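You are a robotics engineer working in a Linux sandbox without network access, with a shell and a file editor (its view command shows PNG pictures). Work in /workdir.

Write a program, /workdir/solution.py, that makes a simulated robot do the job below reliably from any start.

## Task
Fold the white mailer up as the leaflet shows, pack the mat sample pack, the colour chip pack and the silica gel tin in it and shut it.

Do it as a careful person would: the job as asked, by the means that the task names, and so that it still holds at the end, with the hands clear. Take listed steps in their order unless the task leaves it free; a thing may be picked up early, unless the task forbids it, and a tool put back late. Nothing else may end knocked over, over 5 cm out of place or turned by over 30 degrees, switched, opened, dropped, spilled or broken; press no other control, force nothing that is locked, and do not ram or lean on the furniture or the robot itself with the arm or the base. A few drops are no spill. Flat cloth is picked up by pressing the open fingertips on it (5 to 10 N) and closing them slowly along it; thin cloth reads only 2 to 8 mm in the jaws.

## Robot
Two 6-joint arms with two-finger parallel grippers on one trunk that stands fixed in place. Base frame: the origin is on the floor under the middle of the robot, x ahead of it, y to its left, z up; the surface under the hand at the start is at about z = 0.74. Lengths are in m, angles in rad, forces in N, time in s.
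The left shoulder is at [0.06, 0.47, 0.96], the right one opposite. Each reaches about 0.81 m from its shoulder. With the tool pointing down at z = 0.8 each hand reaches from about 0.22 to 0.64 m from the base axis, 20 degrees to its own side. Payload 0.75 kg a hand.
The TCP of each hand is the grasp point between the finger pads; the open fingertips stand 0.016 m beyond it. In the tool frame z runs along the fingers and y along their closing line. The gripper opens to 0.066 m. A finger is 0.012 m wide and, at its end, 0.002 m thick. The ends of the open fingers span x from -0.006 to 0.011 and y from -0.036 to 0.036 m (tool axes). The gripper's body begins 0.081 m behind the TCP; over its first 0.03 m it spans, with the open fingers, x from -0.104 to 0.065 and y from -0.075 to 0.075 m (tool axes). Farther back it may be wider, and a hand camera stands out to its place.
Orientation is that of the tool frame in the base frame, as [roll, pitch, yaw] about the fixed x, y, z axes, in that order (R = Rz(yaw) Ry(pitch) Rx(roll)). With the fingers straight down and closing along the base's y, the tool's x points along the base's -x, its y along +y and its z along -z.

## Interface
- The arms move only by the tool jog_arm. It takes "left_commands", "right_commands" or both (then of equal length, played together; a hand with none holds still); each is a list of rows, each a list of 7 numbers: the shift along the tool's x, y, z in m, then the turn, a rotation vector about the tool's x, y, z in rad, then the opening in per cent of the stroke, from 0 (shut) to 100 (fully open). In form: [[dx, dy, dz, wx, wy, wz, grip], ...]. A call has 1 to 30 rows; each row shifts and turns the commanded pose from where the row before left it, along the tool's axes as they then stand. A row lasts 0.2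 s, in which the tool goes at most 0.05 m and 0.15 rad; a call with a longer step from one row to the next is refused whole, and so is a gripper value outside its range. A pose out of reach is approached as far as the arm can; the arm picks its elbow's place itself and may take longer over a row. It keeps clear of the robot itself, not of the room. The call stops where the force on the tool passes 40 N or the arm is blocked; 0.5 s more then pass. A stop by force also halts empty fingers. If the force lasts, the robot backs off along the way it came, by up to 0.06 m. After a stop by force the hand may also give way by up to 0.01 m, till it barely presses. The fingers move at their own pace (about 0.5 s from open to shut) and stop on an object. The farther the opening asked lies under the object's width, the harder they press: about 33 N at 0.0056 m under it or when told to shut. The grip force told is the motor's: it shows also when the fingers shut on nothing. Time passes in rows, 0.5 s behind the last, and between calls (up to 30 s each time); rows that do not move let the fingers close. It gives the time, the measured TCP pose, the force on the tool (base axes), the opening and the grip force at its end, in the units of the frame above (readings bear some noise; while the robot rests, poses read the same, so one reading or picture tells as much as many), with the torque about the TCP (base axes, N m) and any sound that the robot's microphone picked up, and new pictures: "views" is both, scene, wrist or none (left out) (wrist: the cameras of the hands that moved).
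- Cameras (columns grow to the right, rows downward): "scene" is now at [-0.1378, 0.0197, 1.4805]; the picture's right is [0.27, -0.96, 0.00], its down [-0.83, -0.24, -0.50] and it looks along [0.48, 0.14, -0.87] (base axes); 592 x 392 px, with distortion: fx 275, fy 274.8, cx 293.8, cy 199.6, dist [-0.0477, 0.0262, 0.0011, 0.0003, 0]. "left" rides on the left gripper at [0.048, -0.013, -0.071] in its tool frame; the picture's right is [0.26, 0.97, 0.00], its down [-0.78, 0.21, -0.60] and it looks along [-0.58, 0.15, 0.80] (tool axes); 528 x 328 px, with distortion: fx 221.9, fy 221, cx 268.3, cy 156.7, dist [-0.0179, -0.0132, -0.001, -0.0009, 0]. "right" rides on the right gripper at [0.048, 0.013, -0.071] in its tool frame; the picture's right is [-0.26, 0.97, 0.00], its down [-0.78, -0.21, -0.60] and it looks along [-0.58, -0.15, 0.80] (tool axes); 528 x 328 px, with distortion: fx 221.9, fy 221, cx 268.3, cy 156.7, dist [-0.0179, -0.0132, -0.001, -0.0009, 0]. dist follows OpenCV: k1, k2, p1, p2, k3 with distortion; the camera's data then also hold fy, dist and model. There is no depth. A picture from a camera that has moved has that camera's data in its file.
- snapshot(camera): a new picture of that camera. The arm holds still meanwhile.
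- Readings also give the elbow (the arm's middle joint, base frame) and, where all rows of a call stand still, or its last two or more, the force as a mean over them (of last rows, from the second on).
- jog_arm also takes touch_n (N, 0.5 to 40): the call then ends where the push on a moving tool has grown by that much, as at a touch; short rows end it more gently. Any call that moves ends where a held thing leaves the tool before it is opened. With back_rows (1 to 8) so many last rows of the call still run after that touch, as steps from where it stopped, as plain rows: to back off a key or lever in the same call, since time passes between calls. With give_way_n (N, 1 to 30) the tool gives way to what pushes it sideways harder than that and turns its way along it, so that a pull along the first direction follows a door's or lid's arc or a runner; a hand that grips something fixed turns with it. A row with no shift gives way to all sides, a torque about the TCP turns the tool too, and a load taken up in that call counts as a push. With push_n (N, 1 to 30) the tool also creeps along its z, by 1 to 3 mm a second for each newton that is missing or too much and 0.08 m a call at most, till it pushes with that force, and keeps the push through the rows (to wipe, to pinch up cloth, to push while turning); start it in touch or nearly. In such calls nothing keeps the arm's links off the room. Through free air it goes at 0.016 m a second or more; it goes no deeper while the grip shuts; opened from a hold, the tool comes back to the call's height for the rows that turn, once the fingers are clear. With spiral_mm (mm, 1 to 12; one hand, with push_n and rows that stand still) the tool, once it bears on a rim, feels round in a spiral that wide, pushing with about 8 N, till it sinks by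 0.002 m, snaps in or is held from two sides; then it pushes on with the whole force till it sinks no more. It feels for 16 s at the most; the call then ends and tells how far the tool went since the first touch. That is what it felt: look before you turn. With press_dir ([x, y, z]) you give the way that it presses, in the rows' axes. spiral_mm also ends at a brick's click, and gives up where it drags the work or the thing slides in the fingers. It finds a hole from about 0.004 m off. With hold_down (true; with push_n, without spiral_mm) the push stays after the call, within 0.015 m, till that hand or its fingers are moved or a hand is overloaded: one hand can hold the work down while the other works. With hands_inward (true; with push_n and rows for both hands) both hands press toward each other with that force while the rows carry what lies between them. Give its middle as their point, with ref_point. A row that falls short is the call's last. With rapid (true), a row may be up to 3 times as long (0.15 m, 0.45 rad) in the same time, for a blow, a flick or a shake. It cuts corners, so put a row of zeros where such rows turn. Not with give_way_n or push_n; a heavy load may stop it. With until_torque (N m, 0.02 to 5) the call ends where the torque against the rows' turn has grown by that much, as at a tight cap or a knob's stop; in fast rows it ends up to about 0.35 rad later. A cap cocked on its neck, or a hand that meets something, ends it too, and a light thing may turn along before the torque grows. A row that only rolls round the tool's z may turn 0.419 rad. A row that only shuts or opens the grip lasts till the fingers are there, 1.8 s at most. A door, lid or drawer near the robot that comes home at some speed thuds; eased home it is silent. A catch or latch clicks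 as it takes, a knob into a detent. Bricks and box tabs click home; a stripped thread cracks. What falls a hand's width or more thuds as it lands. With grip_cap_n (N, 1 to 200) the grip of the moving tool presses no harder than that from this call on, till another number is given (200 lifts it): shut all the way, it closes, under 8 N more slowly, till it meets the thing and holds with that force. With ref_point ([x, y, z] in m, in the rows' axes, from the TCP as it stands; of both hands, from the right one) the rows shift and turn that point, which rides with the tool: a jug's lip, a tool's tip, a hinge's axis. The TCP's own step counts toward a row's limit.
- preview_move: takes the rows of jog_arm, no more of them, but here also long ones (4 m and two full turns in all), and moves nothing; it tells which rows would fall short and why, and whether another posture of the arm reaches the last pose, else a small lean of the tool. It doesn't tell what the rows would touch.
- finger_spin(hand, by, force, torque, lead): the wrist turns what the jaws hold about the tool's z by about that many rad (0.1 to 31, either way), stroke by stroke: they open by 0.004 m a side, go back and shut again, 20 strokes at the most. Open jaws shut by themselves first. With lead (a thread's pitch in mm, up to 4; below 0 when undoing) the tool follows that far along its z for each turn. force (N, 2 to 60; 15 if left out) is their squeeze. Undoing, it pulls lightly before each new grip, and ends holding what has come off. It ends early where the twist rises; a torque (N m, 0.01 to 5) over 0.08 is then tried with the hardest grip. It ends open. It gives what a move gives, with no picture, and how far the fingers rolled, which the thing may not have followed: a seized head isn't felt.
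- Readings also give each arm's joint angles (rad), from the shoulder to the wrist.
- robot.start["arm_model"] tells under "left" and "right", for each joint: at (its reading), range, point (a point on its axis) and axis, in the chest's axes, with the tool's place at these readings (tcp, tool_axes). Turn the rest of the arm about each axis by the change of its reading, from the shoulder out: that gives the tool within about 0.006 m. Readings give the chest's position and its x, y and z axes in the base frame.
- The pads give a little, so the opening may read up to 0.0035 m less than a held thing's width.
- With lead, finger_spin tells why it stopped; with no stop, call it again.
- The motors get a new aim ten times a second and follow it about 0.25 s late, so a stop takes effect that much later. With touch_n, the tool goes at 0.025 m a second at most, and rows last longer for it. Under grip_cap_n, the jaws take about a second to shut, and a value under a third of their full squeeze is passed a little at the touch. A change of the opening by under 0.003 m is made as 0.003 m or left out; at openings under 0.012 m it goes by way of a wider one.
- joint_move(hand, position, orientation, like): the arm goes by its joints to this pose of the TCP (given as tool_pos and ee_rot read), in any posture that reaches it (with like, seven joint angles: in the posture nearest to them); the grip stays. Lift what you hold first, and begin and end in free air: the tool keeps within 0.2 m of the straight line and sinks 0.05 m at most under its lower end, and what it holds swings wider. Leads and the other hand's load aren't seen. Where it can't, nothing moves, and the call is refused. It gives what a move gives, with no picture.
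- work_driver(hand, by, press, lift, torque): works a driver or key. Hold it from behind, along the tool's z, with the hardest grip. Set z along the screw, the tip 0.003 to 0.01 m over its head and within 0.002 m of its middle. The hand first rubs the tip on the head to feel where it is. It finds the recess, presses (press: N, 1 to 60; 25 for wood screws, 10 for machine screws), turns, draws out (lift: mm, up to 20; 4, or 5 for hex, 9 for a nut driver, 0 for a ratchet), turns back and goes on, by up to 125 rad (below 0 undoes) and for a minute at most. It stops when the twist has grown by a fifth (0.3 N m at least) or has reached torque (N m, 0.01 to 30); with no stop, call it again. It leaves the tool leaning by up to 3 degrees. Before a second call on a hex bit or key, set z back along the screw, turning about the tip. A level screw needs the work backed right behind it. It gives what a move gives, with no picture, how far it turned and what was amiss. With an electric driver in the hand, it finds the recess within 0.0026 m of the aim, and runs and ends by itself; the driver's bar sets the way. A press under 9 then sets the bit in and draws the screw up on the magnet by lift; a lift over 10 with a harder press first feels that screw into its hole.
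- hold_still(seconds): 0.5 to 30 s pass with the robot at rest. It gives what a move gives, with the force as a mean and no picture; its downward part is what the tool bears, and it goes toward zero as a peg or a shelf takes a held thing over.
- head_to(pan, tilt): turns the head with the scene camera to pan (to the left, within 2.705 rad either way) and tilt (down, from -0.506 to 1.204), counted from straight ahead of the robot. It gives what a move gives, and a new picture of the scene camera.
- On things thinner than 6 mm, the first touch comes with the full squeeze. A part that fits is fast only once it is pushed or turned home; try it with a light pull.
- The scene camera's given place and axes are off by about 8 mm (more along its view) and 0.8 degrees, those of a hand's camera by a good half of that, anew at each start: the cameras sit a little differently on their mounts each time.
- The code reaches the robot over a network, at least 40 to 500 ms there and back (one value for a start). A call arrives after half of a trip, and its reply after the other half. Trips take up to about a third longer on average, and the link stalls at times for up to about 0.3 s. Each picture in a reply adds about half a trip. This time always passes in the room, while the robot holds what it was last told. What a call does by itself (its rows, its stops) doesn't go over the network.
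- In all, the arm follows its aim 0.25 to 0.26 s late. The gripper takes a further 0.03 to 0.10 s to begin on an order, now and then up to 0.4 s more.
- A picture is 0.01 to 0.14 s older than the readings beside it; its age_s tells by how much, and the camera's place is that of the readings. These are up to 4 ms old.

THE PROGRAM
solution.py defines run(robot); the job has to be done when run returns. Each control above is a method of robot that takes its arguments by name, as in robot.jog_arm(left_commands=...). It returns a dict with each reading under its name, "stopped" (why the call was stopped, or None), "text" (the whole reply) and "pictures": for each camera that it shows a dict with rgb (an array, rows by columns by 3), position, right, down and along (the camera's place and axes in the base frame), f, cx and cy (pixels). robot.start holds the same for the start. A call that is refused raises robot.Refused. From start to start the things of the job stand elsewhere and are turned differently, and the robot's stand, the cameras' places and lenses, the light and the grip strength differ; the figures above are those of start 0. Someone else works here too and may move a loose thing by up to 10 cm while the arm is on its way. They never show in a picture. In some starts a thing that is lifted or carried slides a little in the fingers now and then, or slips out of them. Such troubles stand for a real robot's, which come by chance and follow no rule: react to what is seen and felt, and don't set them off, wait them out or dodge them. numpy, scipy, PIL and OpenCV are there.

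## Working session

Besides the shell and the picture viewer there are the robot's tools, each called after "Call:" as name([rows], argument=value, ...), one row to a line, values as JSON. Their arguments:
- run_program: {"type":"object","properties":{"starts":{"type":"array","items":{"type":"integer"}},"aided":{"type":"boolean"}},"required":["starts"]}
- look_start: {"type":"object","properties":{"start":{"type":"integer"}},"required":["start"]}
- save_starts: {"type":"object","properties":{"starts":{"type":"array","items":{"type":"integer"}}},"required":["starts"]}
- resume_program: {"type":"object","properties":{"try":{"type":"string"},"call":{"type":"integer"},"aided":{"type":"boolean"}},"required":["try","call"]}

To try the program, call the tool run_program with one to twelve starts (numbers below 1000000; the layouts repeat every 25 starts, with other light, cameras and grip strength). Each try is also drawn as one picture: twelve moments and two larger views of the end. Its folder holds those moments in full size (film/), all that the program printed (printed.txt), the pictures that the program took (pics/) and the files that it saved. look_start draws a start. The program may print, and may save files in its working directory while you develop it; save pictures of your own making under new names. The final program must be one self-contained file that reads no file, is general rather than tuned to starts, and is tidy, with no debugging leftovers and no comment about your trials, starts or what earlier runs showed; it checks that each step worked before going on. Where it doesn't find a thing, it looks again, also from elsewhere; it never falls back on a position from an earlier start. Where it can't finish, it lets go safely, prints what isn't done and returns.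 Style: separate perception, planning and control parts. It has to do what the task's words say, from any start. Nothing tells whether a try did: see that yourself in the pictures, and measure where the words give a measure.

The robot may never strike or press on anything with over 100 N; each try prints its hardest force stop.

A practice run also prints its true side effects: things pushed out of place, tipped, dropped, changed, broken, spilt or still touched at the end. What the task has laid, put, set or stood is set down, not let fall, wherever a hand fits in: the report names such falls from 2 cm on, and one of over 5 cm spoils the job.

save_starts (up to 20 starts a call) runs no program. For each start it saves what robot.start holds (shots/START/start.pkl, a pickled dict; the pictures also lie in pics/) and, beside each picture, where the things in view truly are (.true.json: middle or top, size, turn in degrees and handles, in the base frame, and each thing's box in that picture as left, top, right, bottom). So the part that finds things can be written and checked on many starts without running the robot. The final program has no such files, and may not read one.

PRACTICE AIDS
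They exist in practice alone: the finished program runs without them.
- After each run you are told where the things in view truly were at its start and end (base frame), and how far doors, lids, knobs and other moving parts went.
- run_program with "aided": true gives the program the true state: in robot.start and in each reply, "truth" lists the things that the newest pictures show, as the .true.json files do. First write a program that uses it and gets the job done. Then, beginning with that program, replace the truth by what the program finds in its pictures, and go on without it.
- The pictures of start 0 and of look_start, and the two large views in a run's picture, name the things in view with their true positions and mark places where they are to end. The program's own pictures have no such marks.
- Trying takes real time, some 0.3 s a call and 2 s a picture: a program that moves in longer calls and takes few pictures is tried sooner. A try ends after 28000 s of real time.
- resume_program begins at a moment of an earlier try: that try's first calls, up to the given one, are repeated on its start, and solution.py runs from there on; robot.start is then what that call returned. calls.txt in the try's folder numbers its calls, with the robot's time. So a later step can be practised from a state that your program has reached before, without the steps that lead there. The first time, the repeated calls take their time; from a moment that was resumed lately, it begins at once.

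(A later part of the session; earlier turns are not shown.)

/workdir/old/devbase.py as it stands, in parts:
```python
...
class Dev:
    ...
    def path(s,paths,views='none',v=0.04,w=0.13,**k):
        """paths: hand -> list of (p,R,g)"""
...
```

```bash
cd /workdir; cat src/b_perception.py; cat hand.py lib.py dry.py
```

```text
# ======================================================================================
# Perception
# ======================================================================================

class View:
    """A picture, its lens, and the best known pose of its camera."""

    def __init__(self, picture, place=None, axes=None, doubt=(8 * MM, 0.014)):
        self.picture, self.doubt = picture, doubt
        self.place, self.axes = given_pose(picture) if place is None else (place, axes)
        self.rgb = np.asarray(picture['rgb'])[..., :3]
        self.red, self.green, self.blue = (gaussian_filter(self.rgb[..., c].astype(np.float32), 0.7)
                                           for c in range(3))
        self.white = max(np.percentile(self.blue, 97), 120.0)
        self.card = (self.blue > 0.7 * self.red) & (self.blue > 0.42 * self.white) & (self.red > 0.7 * self.blue)
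        self.wood = (self.blue < 0.66 * self.red) & (self.green > self.blue) & (self.red > 0.2 * self.white)

    def pose(self, nudge=None):
        if nudge is None:
            return self.place, self.axes
        return self.place + nudge[:3], turn(nudge[3:]) @ self.axes

    def project(self, points, nudge=None):
        """Pixels of points; those behind the camera land far outside the picture."""
        place, axes = self.pose(nudge)
        seen = (np.asarray(points) - place) @ axes
        depth = np.maximum(seen[..., 2], 1e-4)
        x, y = seen[..., 0] / depth, seen[..., 1] / depth
        lens = self.picture
        k1, k2, p1, p2 = lens.get('dist', (0, 0, 0, 0))[:4]
        r2 = np.minimum(x * x + y * y, 2.5)
        gain = 1 + k1 * r2 + k2 * r2 * r2
        return np.stack([lens['f'] * (x * gain + 2 * p1 * x * y + p2 * (r2 + 2 * x * x)) + lens['cx'],
                         lens.get('fy', lens['f']) * (y * gain + p1 * (r2 + 2 * y * y) + 2 * p2 * x * y)
                         + lens['cy']], -1)

    def inside(self, pixels, margin=3):
        size = np.array(self.rgb.shape[1::-1])
        return np.all((pixels >= margin) & (pixels <= size - 1 - margin), -1)

    @staticmethod
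    def sample(image, pixels):
        return map_coordinates(image.astype(np.float32, copy=False), [pixels[..., 1], pixels[..., 0]], order=1)


def given_pose(picture):
    left, _, right = np.linalg.svd(np.column_stack([picture['right'], picture['down'], picture['along']]))
    return np.array(picture['position'], float), left @ right


# ------------------------------------------------------------------- finding the flat blank

def table_grid(step, height, xs=(-0.1, 0.95), ys=(-0.7, 0.7)):
    """Points of a level grid at a height over the table; rows run along x, columns along y."""
    x, y = np.meshgrid(np.arange(*xs, step), np.arange(*ys, step), indexing='ij')
    return np.stack([x, y, np.full(x.shape, TABLE + height)], -1)


def find_blank(view, near=None):
    """The flat blank's rough pose by its outline, and how much of it is in evidence (0 to 1)."""
    step, half = 5 * MM, 62
    grid = table_grid(step, CARD * MM)
    pixels = view.project(grid)
    evidence = view.sample(view.card, pixels) - view.sample(view.wood, pixels)
    allowed = True if near is None else np.linalg.norm(grid - near.origin, axis=-1) < 0.13
    yaws = np.radians(np.arange(0, 360, 3)) if near is None else near.yaw + np.radians(np.arange(-12, 13, 3))
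    best = (-np.inf, None)
    for yaw in yaws:
        shape, blank = np.zeros((2 * half + 1,) * 2, np.uint8), Mailer(0, 0, yaw)
        for name in PANELS:
            corners = blank.face(name)[:, 1::-1] / step + half
            cv2.fillConvexPoly(shape, np.round(corners * 8).astype(np.int32), 1, shift=3)
        rim = cv2.dilate(shape, np.ones((9, 9), np.uint8)) - shape
        pattern = (shape / shape.sum() - rim / rim.sum()).astype(np.float32) / 2
        score = cv2.filter2D(evidence, -1, pattern, borderType=cv2.BORDER_CONSTANT) * allowed
        spot = np.unravel_index(score.argmax(), score.shape)
        if score[spot] > best[0]:
            best = (score[spot], Mailer(*grid[spot][:2], wrap(yaw)))
    return best[1], best[0]


# ------------------------------------------------------------ fitting the mailer to its edges

def rim_points(name, step=4.0):
    """Points along a panel's outline with their outward normals, but for the notch and tabs."""
    outline, points, normals = PANELS[name].outline, [], []
    for a, b in zip(outline, np.roll(outline, -1, 0)):
        count = int(np.linalg.norm(b - a) / step)
        points += [a + (b - a) * (i + 0.5) / count for i in range(count)]
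        normals += [unit([b[1] - a[1], a[0] - b[0]])] * count
    points, normals = np.array(points), np.array(normals)
    x, y = np.abs(points).T
    keep = ~((points[:, 1] < -110) & (x < 13)) & ~((x > 224) & (np.abs(y - 27.5) < 12))
    return points[keep], np.c_[normals, np.zeros(len(normals))][keep]


RIMS = {name: rim_points(name) for name in PANELS}


def first_hit(mailer, place, points, skip=None, grow=0.0):
    """How far along the rays from place (1 at the points) card is met; inf where none is."""
    nearest = np.full(len(points), np.inf)
    for name, panel in PANELS.items():
        if name == skip:
            continue
        start = mailer.local(place, name)
        rays = mailer.local(points, name) - start
        sides = unit(np.roll(panel.outline, -1, 0) - panel.outline)
        inward = np.c_[-sides[:, 1], sides[:, 0]]
        for height in (0.0, CARD):
            with np.errstate(divide='ignore', invalid='ignore'):
                along = (height - start[2]) / rays[:, 2]
                spots = start[:2] + along[:, None] * rays[:, :2]
                hit = (along > 0) & np.all(spots @ inward.T > np.sum(panel.outline * inward, 1) - grow, 1)
            nearest = np.where(hit, np.minimum(nearest, along), nearest)
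    return nearest


class Outline:
    """The points of the mailer's outline that a view should show against the table."""

    def __init__(self, view, mailer, nudge=None, names=PANELS):
        place = view.pose(nudge)[0]
        self.parts = []
        for name in names:
            flat, normals = RIMS[name]
            eye = mailer.local(place, name)
            points = np.c_[flat, np.full(len(flat), CARD if eye[2] > CARD / 2 else 0.0)]
            self.parts.append((name, points, normals))
        points, beyond = self.points(mailer), self.points(mailer, 6.0)
        along = np.concatenate([mailer.at(p + np.cross(UP, n), name) for name, p, n in self.parts])
        pixels = view.project(points, nudge)
        tangents = unit(view.project(along, nudge) - pixels)
        normals = tangents[:, ::-1] * [1, -1]
        apart = np.sum((view.project(beyond, nudge) - pixels) * normals, 1)
        self.keep = (view.inside(pixels) & (np.abs(apart) > 0.6) & (first_hit(mailer, place, points) > 0.98)
                     & np.isinf(first_hit(mailer, place, self.points(mailer, 4.5))))
        self.pixels, self.normals = pixels[self.keep], (normals * np.sign(apart)[:, None])[self.keep]
        self.names = np.concatenate([[name] * len(p) for name, p, _ in self.parts])[self.keep]

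    def points(self, mailer, beyond=0.0):
        return np.concatenate([mailer.at(p + beyond * n, name) for name, p, n in self.parts])


def seek_edges(view, pixels, normals, width):
    """Along each normal: the offset at which card gives way to table, and whether there is one."""
    steps = np.arange(-width - 3, width + 3.01, 0.5)
    line = pixels[:, None] + steps[:, None] * normals[:, None]
    blue = view.sample(view.blue, line)
    fall = blue[:, 5:-7] - blue[:, 7:-5]
    plausible = (view.sample(view.card, line)[:, :-12] > 0.5) & (view.sample(view.wood, line)[:, 12:] > 0.5)
    offsets = steps[6:-6]
    best = np.argmax(fall * plausible * (1 - 0.4 * (offsets / width) ** 2), 1)
    rows, index = np.arange(len(best)), np.clip(best, 1, fall.shape[1] - 2)
    before, peak, after = (fall[rows, index + k] for k in (-1, 0, 1))
    found = plausible[rows, index] & (peak > 0.04 * view.white) & (best == index) & (peak >= np.maximum(before, after))
    return offsets[index] + 0.25 * (before - after) / np.minimum(before - 2 * peak + after, -1e-6), found


def solve(residuals, values, sigmas, scale, rounds=3):
    """Robust least squares about zero priors. Gives the values and their information."""
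    for _ in range(rounds):
        errors = residuals(values)
        slopes = np.column_stack([(residuals(values + probe) - errors) / 0.02
                                  for probe in np.diag(sigmas * 0.02)])
        weights = 1 / (1 + (errors / scale) ** 2) / max(scale, 0.8) ** 2
        information = slopes.T @ (slopes * weights[:, None]) + np.eye(len(values))
        values = values - sigmas * np.linalg.solve(information, slopes.T @ (weights * errors) + values / sigmas)
    return values, information / np.outer(sigmas, sigmas)


class Fit:
    """The mailer fitted to the edges in some views, whose cameras may each be a little off."""

    def __init__(self, views, mailer, loose=(), doubt=(5 * MM, 0.05), widths=(8, 5, 3, 2.5), fold_doubt=12.0):
        def model(values):
            folds = {name: mailer.folds[name] + change for name, change in zip(loose, values[3:])}
            return mailer.folded(folds).placed(*(values[:3] + [mailer.x, mailer.y, mailer.yaw]))

        def nudges(values):
            return values[3 + len(loose):].reshape(-1, 6)

        def residuals(values):
            shape = model(values)
            return np.concatenate([
                np.sum((view.project(outline.points(shape)[outline.keep][found], nudge) - targets) * normals, 1)
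                for view, nudge, (outline, found, targets, normals) in zip(views, nudges(values), matches)])

        sigmas = np.concatenate([[doubt[0], doubt[0], doubt[1]], [fold_doubt] * len(loose),
                                 *[np.repeat(view.doubt, 3) for view in views]])
        values = np.zeros(len(sigmas))
        for width in widths:
            matches = []
            for view, nudge in zip(views, nudges(values)):
                outline = Outline(view, model(values), nudge)
                offsets, found = seek_edges(view, outline.pixels, outline.normals, width)
                targets = outline.pixels + offsets[:, None] * outline.normals
                matches.append((outline, found, targets[found], outline.normals[found]))
            values, self.information = solve(residuals, values, sigmas, width / 4, 2)
        self.mailer, self.nudges = model(values), nudges(values)
        self.agreeing = int(np.sum(np.abs(residuals(values)) < 1.2))
        self.expected = sum(len(match[1]) for match in matches)


# ----------------------------------------------------------------------- calibrating a hand

def fit_fingers(view, opening):
    """The nudge of a hand's camera that lays the open fingers on their outline.

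    The view's pose is given in the tool frame. Gives the nudge and its information.
    """
    shade = gaussian_filter(np.minimum(view.rgb.max(2), 0.55 * view.white).astype(np.float32), 0.8)
    nudge, sigmas = np.zeros(6), np.repeat([3.5 * MM, 0.006], 3)
    for width in (16, 10, 6, 3, 3):
        points, targets, normals = [], [], []
        for side in (1, -1):
            corners = finger_corners(opening, side)
            pixels = view.project(corners, nudge)
            hull = cv2.convexHull(pixels.astype(np.float32), returnPoints=False)[:, 0]
            for i, j in zip(hull, np.roll(hull, -1)):
                length = np.linalg.norm(pixels[j] - pixels[i])
                if min(i, j) > 3 or length < 8:
                    continue
                parts = np.arange(3.5, length - 3, 3) / length
                edge = corners[i] + parts[:, None] * (corners[j] - corners[i])
                normal = unit(pixels[j] - pixels[i])[::-1] * [1, -1]
                normal *= np.sign(normal @ (pixels[i] - pixels.mean(0)))
                steps = np.arange(-width, width + 0.1, 0.25)
                line = view.project(edge, nudge)[:, None] + steps[:, None] * normal
                profile = view.sample(shade, line)
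                rise = profile[:, 4:] - profile[:, :-4]
                found = rise.max(1) > 14
                points += list(edge[found])
                targets += list(line[np.arange(len(line)), rise.argmax(1) + 2][found])
                normals += [normal] * found.sum()
        if len(points) < 30:
            return np.zeros(6), np.diag(sigmas ** -2.0)
        nudge, information = solve(lambda n: np.sum((view.project(points, n) - targets) * normals, 1),
                                   nudge, sigmas, width / 3)
    return nudge, information


class Calibration:
    """What the motors cannot tell: each joint's offset, and how each camera sits on its hand."""

    OFFSET_DOUBT = np.array([12, 16, 14, 30, 25, 25]) * 1e-3

    def __init__(self):
        self.offsets = {hand: np.zeros(6) for hand in SIDE}
        self.mounts = {hand: np.zeros(6) for hand in SIDE}
        self.finger_fits = {hand: [] for hand in SIDE}
        self.sightings = []

    @staticmethod
    def camera(hand, q, seat, offsets, mount):
        tcp, axes = forward(hand, q + offsets)
        return tcp + axes @ (seat[0] + mount[:3]), axes @ turn(mount[3:]) @ seat[1]

    def view(self, hand, picture, q, seat, doubt=(1.2 * MM, 0.004)):
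        return View(picture, *self.camera(hand, q, seat, self.offsets[hand], self.mounts[hand]), doubt)

    def add(self, hand, picture, q, seat, opening, blank):
        """Take in a picture of the flat blank. Gives the blank's improved pose, or None."""
        view = self.view(hand, picture, q, seat, (15 * MM, 0.06))
        seen = find_blank(view, blank)[0]
        fit = Fit([view], seen, doubt=(1e-6, 1e-6), widths=(18, 12, 8, 5, 3, 3))
        if fit.agreeing < 70:
            return None
        self.finger_fits[hand].append(fit_fingers(View(picture, *seat), opening))
        place, axes = view.pose(fit.nudges[0])
        spread = np.linalg.inv(fit.information[3:, 3:]) + np.diag(np.repeat([0.8 * MM, 0.003], 3) ** 2)
        weight = np.linalg.cholesky(np.linalg.inv(spread)).T
        self.sightings.append((hand, q, seat, seen.axes.T @ (place - seen.origin), seen.axes.T @ axes,
                               weight @ np.kron(np.eye(2), seen.axes)))
        return self.adjust(blank)

    def adjust(self, blank):
        """Find the offsets, mounts and blank's pose that best explain all sightings."""
        def unpack(values):
            return ({hand: values[12 * i:12 * i + 12].reshape(2, 6) for i, hand in enumerate(SIDE)},
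                    blank.placed(*(values[24:] + [blank.x, blank.y, blank.yaw])))

        def residuals(values):
            arms, pose = unpack(values)
            errors = [values[24:] / [0.02, 0.02, 0.05]]
            for hand, (offsets, mount) in arms.items():
                errors += [offsets / self.OFFSET_DOUBT, priors[hand][1] @ (mount - priors[hand][0])]
            for hand, q, seat, seen_place, seen_axes, weight in self.sightings:
                place, axes = self.camera(hand, q, seat, *arms[hand])
                errors.append(weight @ np.r_[pose.axes.T @ (place - pose.origin) - seen_place,
                                             turn_of(pose.axes.T @ axes @ seen_axes.T)])
            return np.concatenate(errors)

        priors = {}
        for hand, fits in self.finger_fits.items():
            fits = fits or [(np.zeros(6), np.diag(np.repeat([3.5 * MM, 0.006], 3) ** -2.0))]
            priors[hand] = (np.median([nudge for nudge, _ in fits], 0),
                            np.linalg.cholesky(np.mean([information for _, information in fits], 0)).T)
        start = np.concatenate([np.r_[self.offsets[hand], self.mounts[hand]] for hand in SIDE] + [np.zeros(3)])
        arms, pose = unpack(least_squares(residuals, start, loss='soft_l1', f_scale=2.0, x_scale=0.01,
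                                          max_nfev=12).x)
        for hand, (offsets, mount) in arms.items():
            self.offsets[hand], self.mounts[hand] = offsets, mount
        return pose
# rough hand model for dry checks (tool frame, mm from TCP)
def _hand_boxes(h,opening):
    return {'cam':((24,-13*SIDE[h]-14,-102),(65,-13*SIDE[h]+14,-72)),'rail':((-30,-76,-104),(24,76,-76)),'motor':((-42,-18,-132),(10,18,-96)),'d405':((-112,-24,-135),(-42,24,-83)),'wrist':((-32,-32,-220),(32,32,-132))}
def _boxpts(lo,hi,st=8):
    g=np.stack(np.meshgrid(*[np.linspace(a,b,max(2,int((b-a)/st)+1)) for a,b in zip(lo,hi)],indexing='ij'),-1).reshape(-1,3)
    return g[np.any((g==lo)|(g==hi),1)]/1000
def hand_points(h,opening):
    P={k:_boxpts(*b) for k,b in _hand_boxes(h,opening).items()}
    F=[]
    for s in(1,-1):
        for L in np.arange(0.01,97,4):
            c=finger_corners(opening,s,L)[4:]; c[:,0]=np.clip(c[:,0],-.029,.025); c[:,1]=np.clip(c[:,1],-opening/2-.027,opening/2+.027)
            u,v=np.meshgrid(*[np.linspace(0,1,2+int(L/12))]*2); u=u.reshape(-1,1);v=v.reshape(-1,1); F.append((c[0]*(1-v)+c[1]*v)*(1-u)+(c[2]*(1-v)+c[3]*v)*u)
    P['fing']=np.vstack(F); return P
def placed_points(h,g): return {k:g.tip+(v-TIP)@g.axes.T for k,v in hand_points(h,g.opening).items()}
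def hand_gap(gl,gr):
    from scipy.spatial import cKDTree
    if np.linalg.norm(gl.tip-gr.tip)>0.42: return (999,'')
    A=placed_points('left',gl);B=placed_points('right',gr); T=cKDTree(np.vstack(list(B.values())))
    return min((round(T.query(v)[0].min()*1000),k) for k,v in A.items())
def _panel_pts(name):
    o=PANELS[name].outline; g=np.stack(np.meshgrid(np.arange(o[:,0].min(),o[:,0].max(),5),np.arange(o[:,1].min(),o[:,1].max(),5)),-1).reshape(-1,2)
    s=unit(np.roll(o,-1,0)-o); n=np.c_[-s[:,1],s[:,0]]; g=g[np.all(g@n.T>=np.sum(o*n,1),1)]
    p=np.vstack([g,rim_points(name,2.0)[0]]); return np.c_[p,np.full(len(p),1.5)]
PPTS={n:_panel_pts(n) for n in PANELS}
def clearance(h,g,shape,extra={}):
    """{(part,panel):mm}; 'tip' is the last 20 mm of a finger"""
    out={}; o=g.opening*500
    clouds={n:shape.at(p,n) for n,p in PPTS.items()}|extra
    for n,P in clouds.items():
        if np.min(np.linalg.norm(P-g.tip,axis=1))>0.26: continue
        p=((P-g.tip)@g.axes+TIP)*1000
        for k,(lo,hi) in _hand_boxes(h,g.opening).items():
            d=np.maximum(np.array(lo)-p,p-np.array(hi)); out[k,n]=np.min(np.linalg.norm(np.maximum(d,0),axis=1)+np.minimum(d.max(1),0))-1.5
        b=15.5-p[:,2]; y=np.abs(p[:,1])-o
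        d=np.stack([-b,b-97,(np.maximum(-1.8-.42*b,-29)-p[:,0])*.95,(p[:,0]-np.minimum(9.2+.25*b,25))*.98,.085*b-y,(y-np.minimum(2.4+.43*b,27))*.92],1)
        d=np.linalg.norm(np.maximum(d,0),axis=1)+np.minimum(d.max(1),0)-1.5
        out['tip',n]=np.min(np.where(b<20,d,99)); out['fing',n]=np.min(np.where(b>=20,d,99))
    for k,v in placed_points(h,g).items():
        if k!='fing':
            out[k,'table']=(v[:,2].min()-.74)*1000
        out[k,'deck']=np.min(np.maximum(v[:,0]-0.215,v[:,2]-0.835))*1000
    return out
def report(h,goals,shapes,other=None,limit=6,tag='',extra={}):
    worst={}
    for i,(g,s) in enumerate(zip(goals,shapes)):
        c=clearance(h,g,s,extra)
        if other is not None: d,k=hand_gap(*((g,other) if h=='left' else (other,g))); c['hand',k]=d-8
        for k,d in c.items():
            if d<(limit if k[0] not in('tip',) else -1.5) and d<worst.get(k,(99,))[0]: worst[k]=(round(d,1),i)
    print(tag,'bend %d room %.2f'%choose_bend(h,goals),'n',len(goals),' '.join(f'{k[0]}/{k[1]}:{d}@{i}' for k,(d,i) in sorted(worst.items(),key=lambda t:t[1])))
    return worst
import pickle,time,json,glob,sys
for _f in sorted(glob.glob('/workdir/src/[a-e]_*.py')): exec(compile(open(_f).read(),_f,'exec'))
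np.set_printoptions(precision=1,suppress=True,linewidth=200)
def save(n,im): cv2.imwrite('/workdir/v/'+n+'.png',im[...,::-1])
def seat_of(r,h):
    P=np.array(r[h+'_tool_pos']);S=Rotation.from_euler('xyz',r[h+'_ee_rot']).as_matrix();c,R=given_pose(r['pictures'][h])
    return inverse(h,P,S),(S.T@(c-P),S.T@R)
def draw(view,m,nudge=None,sc=2,im=None,col=(255,0,0)):
    if im is None: im=cv2.resize(view.rgb,None,fx=sc,fy=sc,interpolation=cv2.INTER_CUBIC)
    pl=view.pose(nudge)[0]
    for n in PANELS:
        f,_=RIMS[n]; P=m.at(np.c_[f,np.full(len(f),CARD if m.local(pl,n)[2]>1.5 else 0)],n); ok=first_hit(m,pl,P)>0.97
        uv=view.project(P,nudge); ok&=view.inside(uv)
        for u in (uv[ok]+.5)*sc-.5: cv2.circle(im,(int(round(u[0])),int(round(u[1]))),1 if sc>1 else 0,col,-1)
    return im
exec(open('/workdir/hand.py').read())
def load_view(f):
    d=pickle.load(open(f,'rb')); v=View(d['picture'],d['place'],d['axes'],d['doubt']); b=d['box']; return v,Mailer(*b),d
# dry run of solution.py's exp with a perfect robot: python dry.py
import os,sys,pickle; os.makedirs('/tmp/dry',exist_ok=True); os.chdir('/tmp/dry')
G={}; exec(compile(open('/workdir/solution.py').read(),'solution.py','exec'),G); exec(open('/workdir/hand.py').read(),G); np=G['np']
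class Fake:
    class Refused(Exception): pass
    def __init__(s): s.d=pickle.load(open('/workdir/shots/7/start.pkl','rb')); s.d['text']=''; s.start=s.d
    def __getattr__(s,n): return lambda **k: dict(s.d,pictures={} if n in('jog_arm','joint_move') else s.d['pictures'])
H=G['Hands']; om=H.move; A=G['Arm']; oro=A.row_to; trace=[]; JOB=[]
oi=G['Job'].__init__
def init(s,r): oi(s,r); JOB.append(s)
G['Job'].__init__=init
Go=G['Goal']; ob=Go.but; Go.shape=None
def but(s,*a,**k):
    g=ob(s,*a,**k)
    if np.linalg.norm(g.tip-s.tip)<0.0005 or 'push' in k: g.shape=s.shape
    return g
Go.but=but
oa=G['Stroke'].add
def add(s,shape,*a,**k): oa(s,shape,*a,**k); s.goals[-1].shape=shape
G['Stroke'].add=add
obt=G['between']
def between(a,b,t):
    g=obt(a,b,t)
    if b.shape is not None: g.shape=b.shape if a.shape is None else b.shape.folded({k:a.shape.folds[k]*(1-t)+v*t for k,v in b.shape.folds.items()})
    return g
G['between']=between
def row_to(s,g): trace.append((s.hand,g,s.solve(g))); return oro(s,g)
A.row_to=row_to
def move(s,paths,*a,**k):
    trace.clear(); cur={h:x.goal for h,x in s.arms.items()}; om(s,paths,*a,**k)
    T={h:[t for t in trace if t[0]==h] for h in paths}; n=len(next(iter(T.values()))); W={}; last=None
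    for i in list(range(0,n,2))+[n-1]:
        for h in T: cur[h]=T[h][i][1]
        last=next((cur[h].shape for h in T if cur[h].shape is not None),last and last.folded({k:min(v,max(JOB[0].box.folds[k],0.6*v)) for k,v in last.folds.items()}) if False else None)
        shape=last or JOB[0].box
        for h in cur:
            if cur[h] is None: continue
            for key,d in G['clearance'](h,cur[h],shape).items():
                if d<{'tip':-3,'fing':1}.get(key[0],6) and d<W.get((h[0],)+key,(99,))[0]: W[(h[0],)+key]=(round(d),i)
        d,kk=G['hand_gap'](cur['left'],cur['right'])
        if d<15 and d<W.get(('gap',),(99,))[0]: W['gap',]=(d,i)
    q=np.array([t[2] for t in trace]); room=min(np.min(q-G['Q_MIN']),np.min(G['Q_MAX']-q),np.abs(q[:,4]).min())
    if W or room<0.09:
        f=sys._getframe(1); f=f.f_back if f.f_code.co_name=='go' else f
        print(f' call {s.robot.n} {f.f_code.co_name}:{f.f_lineno} n{n} room {room:.2f}',' '.join(f"{'/'.join(k)}:{d}@{i}" for k,(d,i) in sorted(W.items(),key=lambda t:t[1])[:7]))
H.move=move
osw=H.jump
def swing(s,h,goal,onward):
    a=s.arms[h]; q0=a.aim if a.goal is not None else None; osw(s,h,goal,onward)
    if q0 is None: return
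    W={}; q1=a.aim; o=s.arms[G['OTHER'][h]].goal
    for i,t in enumerate(np.linspace(0,1,14)):
        p,R=G['forward'](h,q0+t*(q1-q0)); g=Go(p+R@G['TIP'],R,a.goal.opening)
        for key,d in G['clearance'](h,g,JOB[0].box).items():
            if d<20 and d<W.get(key,(99,))[0]: W[key]=(round(d),i)
        if o is not None:
            d,kk=G['hand_gap'](*((g,o) if h=='left' else (o,g)))
            if d<35 and d<W.get(('gap',),(99,))[0]: W['gap',]=(d,i)
    if W: f=sys._getframe(2); print(f' JUMP {s.robot.n} {h} {f.f_code.co_name}:{f.f_lineno}',' '.join(f"{'/'.join(k)}:{d}@{i}" for k,(d,i) in sorted(W.items(),key=lambda t:t[1])[:5]))
H.jump=swing
A.joints=property(lambda s:s.aim if s.aim is not None else s.q)
A.pose=property(lambda s:(s.goal.tip,s.goal.axes) if s.goal else (np.zeros(3),np.eye(3)))
orr=A.read
def read(s,r): orr(s,r); s.torque=np.zeros(3); s.opening=0.0615 if s.goal and 0.0575<s.goal.opening<0.0595 else s.goal.opening if s.goal else 0.066
A.read=read
G['DRY']=True; G['see']=lambda *a:None; G['Job'].sight=lambda s,h:None; G['err']=lambda J,h:''; G['log']=lambda *a: print(*a) if len(sys.argv)>1 or 'Trace' in str(a) or 'rror' in str(a) or 'Trouble' in str(a) else None; G['run'](Fake())
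```

```bash
cd /workdir; ls runs | tail -8; cat runs/066_start7/log.txt; ls runs/066_start7 runs/066_start7/film
```

```text
059_start7
060_start7
061_start7
062_start7
063_start7
064_start7
065_start7
066_start7
at r e[-0.9 -1.1  0.2] F[ 1.6 -3.5  1.2] box [421.   7. 743.] -89 t1 backE-=89 lid=8
held -30 r e[-0.6  2.8  2.4] F[ 1.  -3.   2.4] box [422.   7. 742.] -88 t0 back=86 backE-=89 lid=-24 tuck=-4
free -10 r e[-0.9  0.9  1.3] F[-1.6  3.2 -2.5] box [422.   7. 742.] -88 t0 back=90 backE-=90 lid=-8 tuck=-1
   free r e[ 0.2 -0.2  2.4] F[-0.  -0.9 -1.5] box [422.   7. 742.] -88 t0 back=90 backE-=90 lid=-8 tuck=-1
held -52 r e[1.4 2.2 5.3] F[ 1.8 -3.   3.2] box [422.   7. 741.] -88 t0 back=87 backE-=89 lid=-47 tuck=-3
free -30 r e[-0.2 -0.7  2.2] F[-1.2  4.4 -3.7] box [422.   7. 742.] -88 t0 back=90 backE-=90 lid=-26 tuck=-1
   free r e[-0.6 -0.4  2. ] F[-2.4  5.2 -2.7] box [422.   7. 742.] -88 t0 back=90 backE-=90 lid=-26 tuck=-1
== mark lidback 511
held 10 r e[-1.2  0.8 -0.3] F[-3.3  3.2 -5.5] box [420.   7. 742.] -89 t0 backE-=90 lid=10 tuck=-2
free -15 r e[-0.9  2.5  0.7] F[ 3.  -4.2  0.8] box [420.   7. 742.] -89 t0 back=89 backE-=89 lid=-5 tuck=-2
   free r e[-1.1  0.4 -0.5] F[-1.9  4.1 -2.4] box [420.   7. 742.] -89 t0 back=89 backE-=89 lid=-5 tuck=-2
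held 50 r e[10.4 36.3 33.2] F[-5.7 11.7 24.6] box [399.  -1. 742.] -97 t0 backE-=89 lid=17 tuck=16
free 25 r e[1.8 3.2 1.1] F[ 1.1 -1.3  0.7] box [405.  -1. 745.] -95 t2 backE-=90 lid=3 tuck=6
   free r e[0.7 0.5 0.1] F[-2.6  3.5 -2.2] box [406.  -1. 746.] -95 t3 backE-=90 lid=3 tuck=6
held 0 r e[0.6 3.5 0.9] F[ 0.8 -1.8  0.7] box [407.   0. 746.] -95 t3 back=90 backE-=90 lid=1 tuck=-2
free 15 r e[-0.2  0.5  0.3] F[-1.3  2.5 -2.9] box [406.   1. 745.] -95 t2 backE-=90 lid=3 tuck=3
   free r e[ 1.7 -0.1 -0.7] F[ 2.4 -2.8  1.4] box [406.   1. 745.] -95 t2 backE-=90 lid=3 tuck=3
calls 544 time 120
runs/066_start7:
calls.txt
film
film.png
log.txt
mark_lidback.pkl
pics
printed.txt
solution.py

runs/066_start7/film:
00_845s.png
01_938s.png
02_998s.png
03_1018s.png
04_1028s.png
05_1055s.png
06_1078s.png
07_1089s.png
08_1117s.png
09_1121s.png
10_1145s.png
11_1150s.png
```

View /workdir/runs/066_start7/film.png

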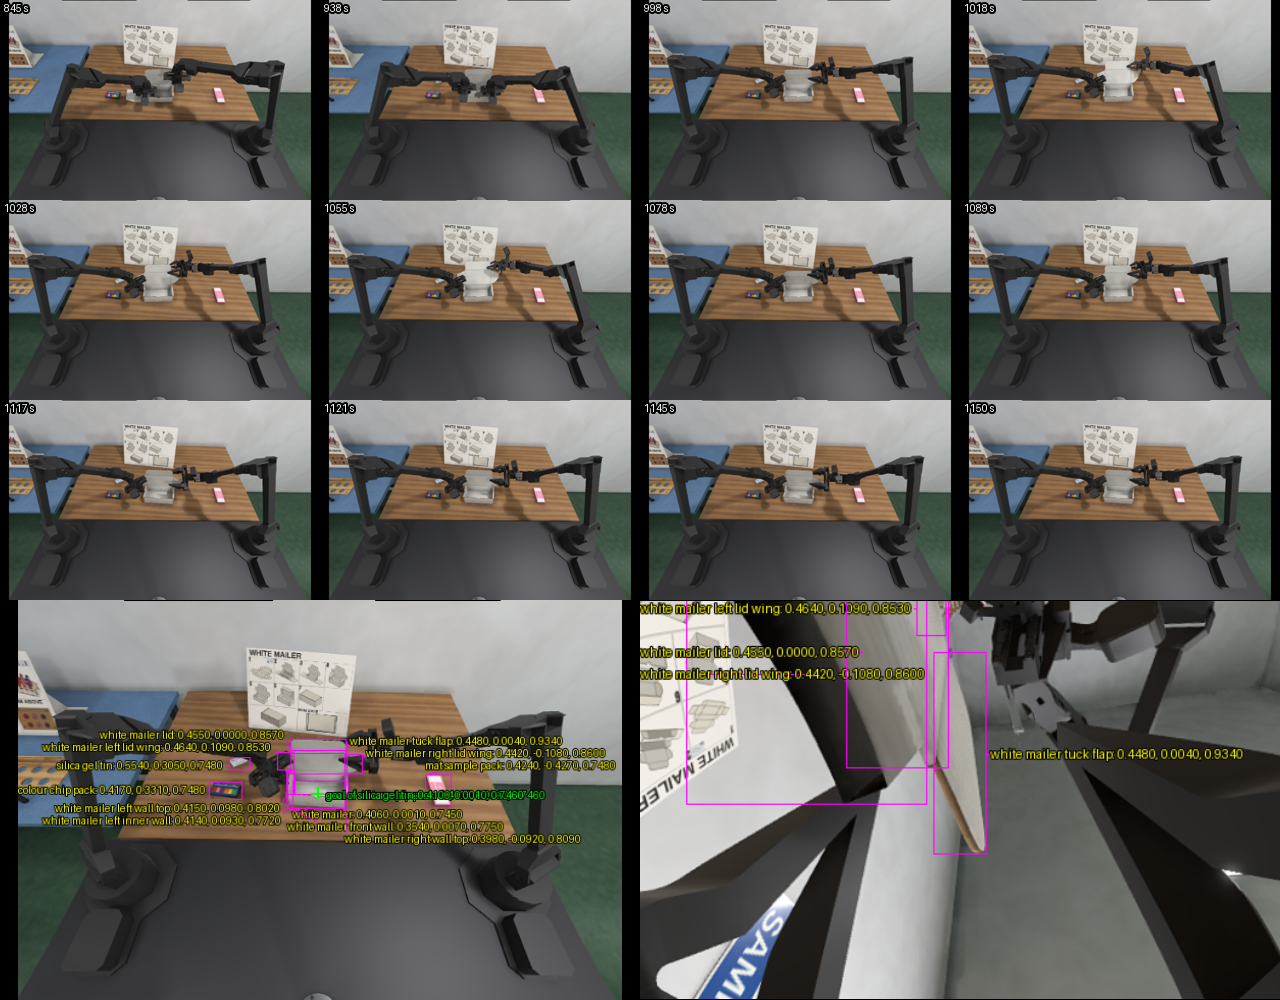

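```bash
cd /workdir; ls; ls v | tail -40; python - <<'E'
import json
d=json.load(open('shots/7/pics/000_scene.true.json')) if __import__('os').path.exists('shots/7/pics/000_scene.true.json') else None
import glob
print(glob.glob('shots/7/*')+glob.glob('shots/7/pics/*'))
print(json.dumps(d)[:3500])
E
```

```text
dev.py
dr.sh
dry.py
exp.py
exp2.py
exp_main.py
hand.py
last
lg.sh
lib.py
mk.sh
mont.py
old
pics
runs
search.py
shots
solution.py
src
start0
stiff2.pkl
t.py
t1.py
v
a.png
b.png
m.png
m0.png
m1.png
m2.png
['shots/7/start.pkl', 'shots/7/pics', 'shots/7/pics/000_scene.png', 'shots/7/pics/000_left.json', 'shots/7/pics/000_left.png', 'shots/7/pics/000_scene.json', 'shots/7/pics/000_scene.true.json', 'shots/7/pics/000_right.true.json', 'shots/7/pics/000_right.png', 'shots/7/pics/000_left.true.json', 'shots/7/pics/000_right.json']
{"time_s": 0.0, "things": [{"name": "white mailer", "centre": [0.354, 0.041, 0.741], "size": [0.196, 0.105, 0.003], "yaw": -92.0, "tilt": 0, "foot_top_z": [0.74, 0.743], "box": [276, 154, 337, 189]}, {"name": "mat sample pack", "centre": [0.621, -0.254, 0.748], "size": [0.13, 0.055, 0.016], "yaw": 118.0, "tilt": 0, "foot_top_z": [0.74, 0.756], "box": [374, 113, 411, 133]}, {"name": "white mailer inside", "top": [0.358, 0.041, 0.743], "size": [0.152, 0.078], "yaw": -92.0}, {"name": "colour chip pack", "centre": [0.417, 0.331, 0.748], "size": [0.1, 0.05, 0.016], "yaw": -97.0, "tilt": 0, "foot_top_z": [0.74, 0.756], "box": [215, 135, 246, 155]}, {"name": "silica gel tin", "centre": [0.554, 0.305, 0.748], "size": [0.065, 0.04, 0.016], "yaw": -56.0, "tilt": 0, "foot_top_z": [0.74, 0.756], "box": [237, 112, 256, 126]}, {"name": "white mailer left inner wall", "centre": [0.36, 0.237, 0.741], "handles": [[0.361, 0.259, 0.741]], "moves": "turns", "axis":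 [1.0, -0.03, 0.0], "pivot": [0.359, 0.207, 0.741], "now": 0.0, "shut_open": [90.0, 0.0], "box": [241, 150, 264, 175]}, {"name": "white mailer right front ear", "centre": [0.269, -0.075, 0.741], "handles": [[0.273, -0.092, 0.741]], "moves": "turns", "axis": [-1.0, 0.03, 0.0], "pivot": [0.268, -0.052, 0.741], "now": -0.0, "shut_open": [90.0, 0.0], "box": [331, 189, 347, 205]}, {"name": "white mailer right outer wall", "centre": [0.351, -0.088, 0.741], "moves": "turns", "axis": [-1.0, 0.03, 0.0], "pivot": [0.352, -0.057, 0.741], "now": -0.0, "shut_open": [90.0, 0.0], "box": [334, 163, 355, 192]}, {"name": "white mailer left wall top", "centre": [0.359, 0.204, 0.741], "moves": "turns", "axis": [1.0, -0.03, 0.0], "pivot": [0.359, 0.2, 0.741], "now": 0.0, "shut_open": [90.0, 0.0], "box": [257, 152, 265, 175]}, {"name": "white mailer right wall top", "centre": [0.35, -0.122, 0.741], "moves": "turns", "axis": [-1.0, 0.03, 0.0], "pivot": [0.35, -0.118, 0.741], "now": 0.0, "shut_open": [90.0, 0.0], "box": [352, 166, 357, 191]}, {"name": "white mailer right inner wall", "centre": [0.349, -0.155, 0.741], "handles": [[0.348, -0.178, 0.741]], "moves": "turns", "axis": [-1.0, 0.03, 0.0], "pivot": [0.35, -0.125, 0.741], "now": 0.0, "shut_open": [90.0, 0.0], "box": [354, 166, 374, 193]}, {"name": "white mailer front wall", "centre": [0.272, 0.043, 0.741], "moves": "turns", "axis": [0.03, 1.0, 0.0], "pivot": [0.302, 0.042, 0.741], "now": -0.0, "shut_open": [90.0, 0.0], "box": [273, 179, 333, 205]}, {"name": "white mailer left back ear", "centre": [0.439, 0.156, 0.741], "handles": [[0.436, 0.174, 0.741]], "moves": "turns", "axis": [1.0, -0.03, 0.0], "pivot": [0.441, 0.133, 0.741], "now": 0.0, "shut_open": [90.0, 0.0], "box": [271, 141, 287, 154]}, {"name": "white mailer left outer wall",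 "centre": [0.358, 0.17, 0.741], "moves": "turns", "axis": [1.0, -0.03, 0.0], "pivot": [0.357, 0.139, 0.741], "now": -0.0, "shut_open": [90.0, 0.0], "box": [259, 151, 283, 179]}, {"name": "white mailer left lid wing", "centre": [0.522, 0.145, 0.741], "handles": [[0.533, 0.167, 0.741]], "moves": "turns", "axis": [1.0, -0.03, 0.0], "pivot": [0.52, 0.123, 0.741], "now": 0.0, "shut_open": [90.0, 0.0], "box": [278, 123, 294, 141]}, {"name": "white mailer right back ear", "centre": [0.433, -0.079, 0.741], "handles": [[0.428, -0.097, 0.741]], "moves": "turns", "axis": [-1.0, 0.03, 0.0], "pivot": [0.435, -0.056, 0.741], "now": 0.0, "shut_open": [90.0, 0.0], "box": [336, 150, 351, 164]}]}
```

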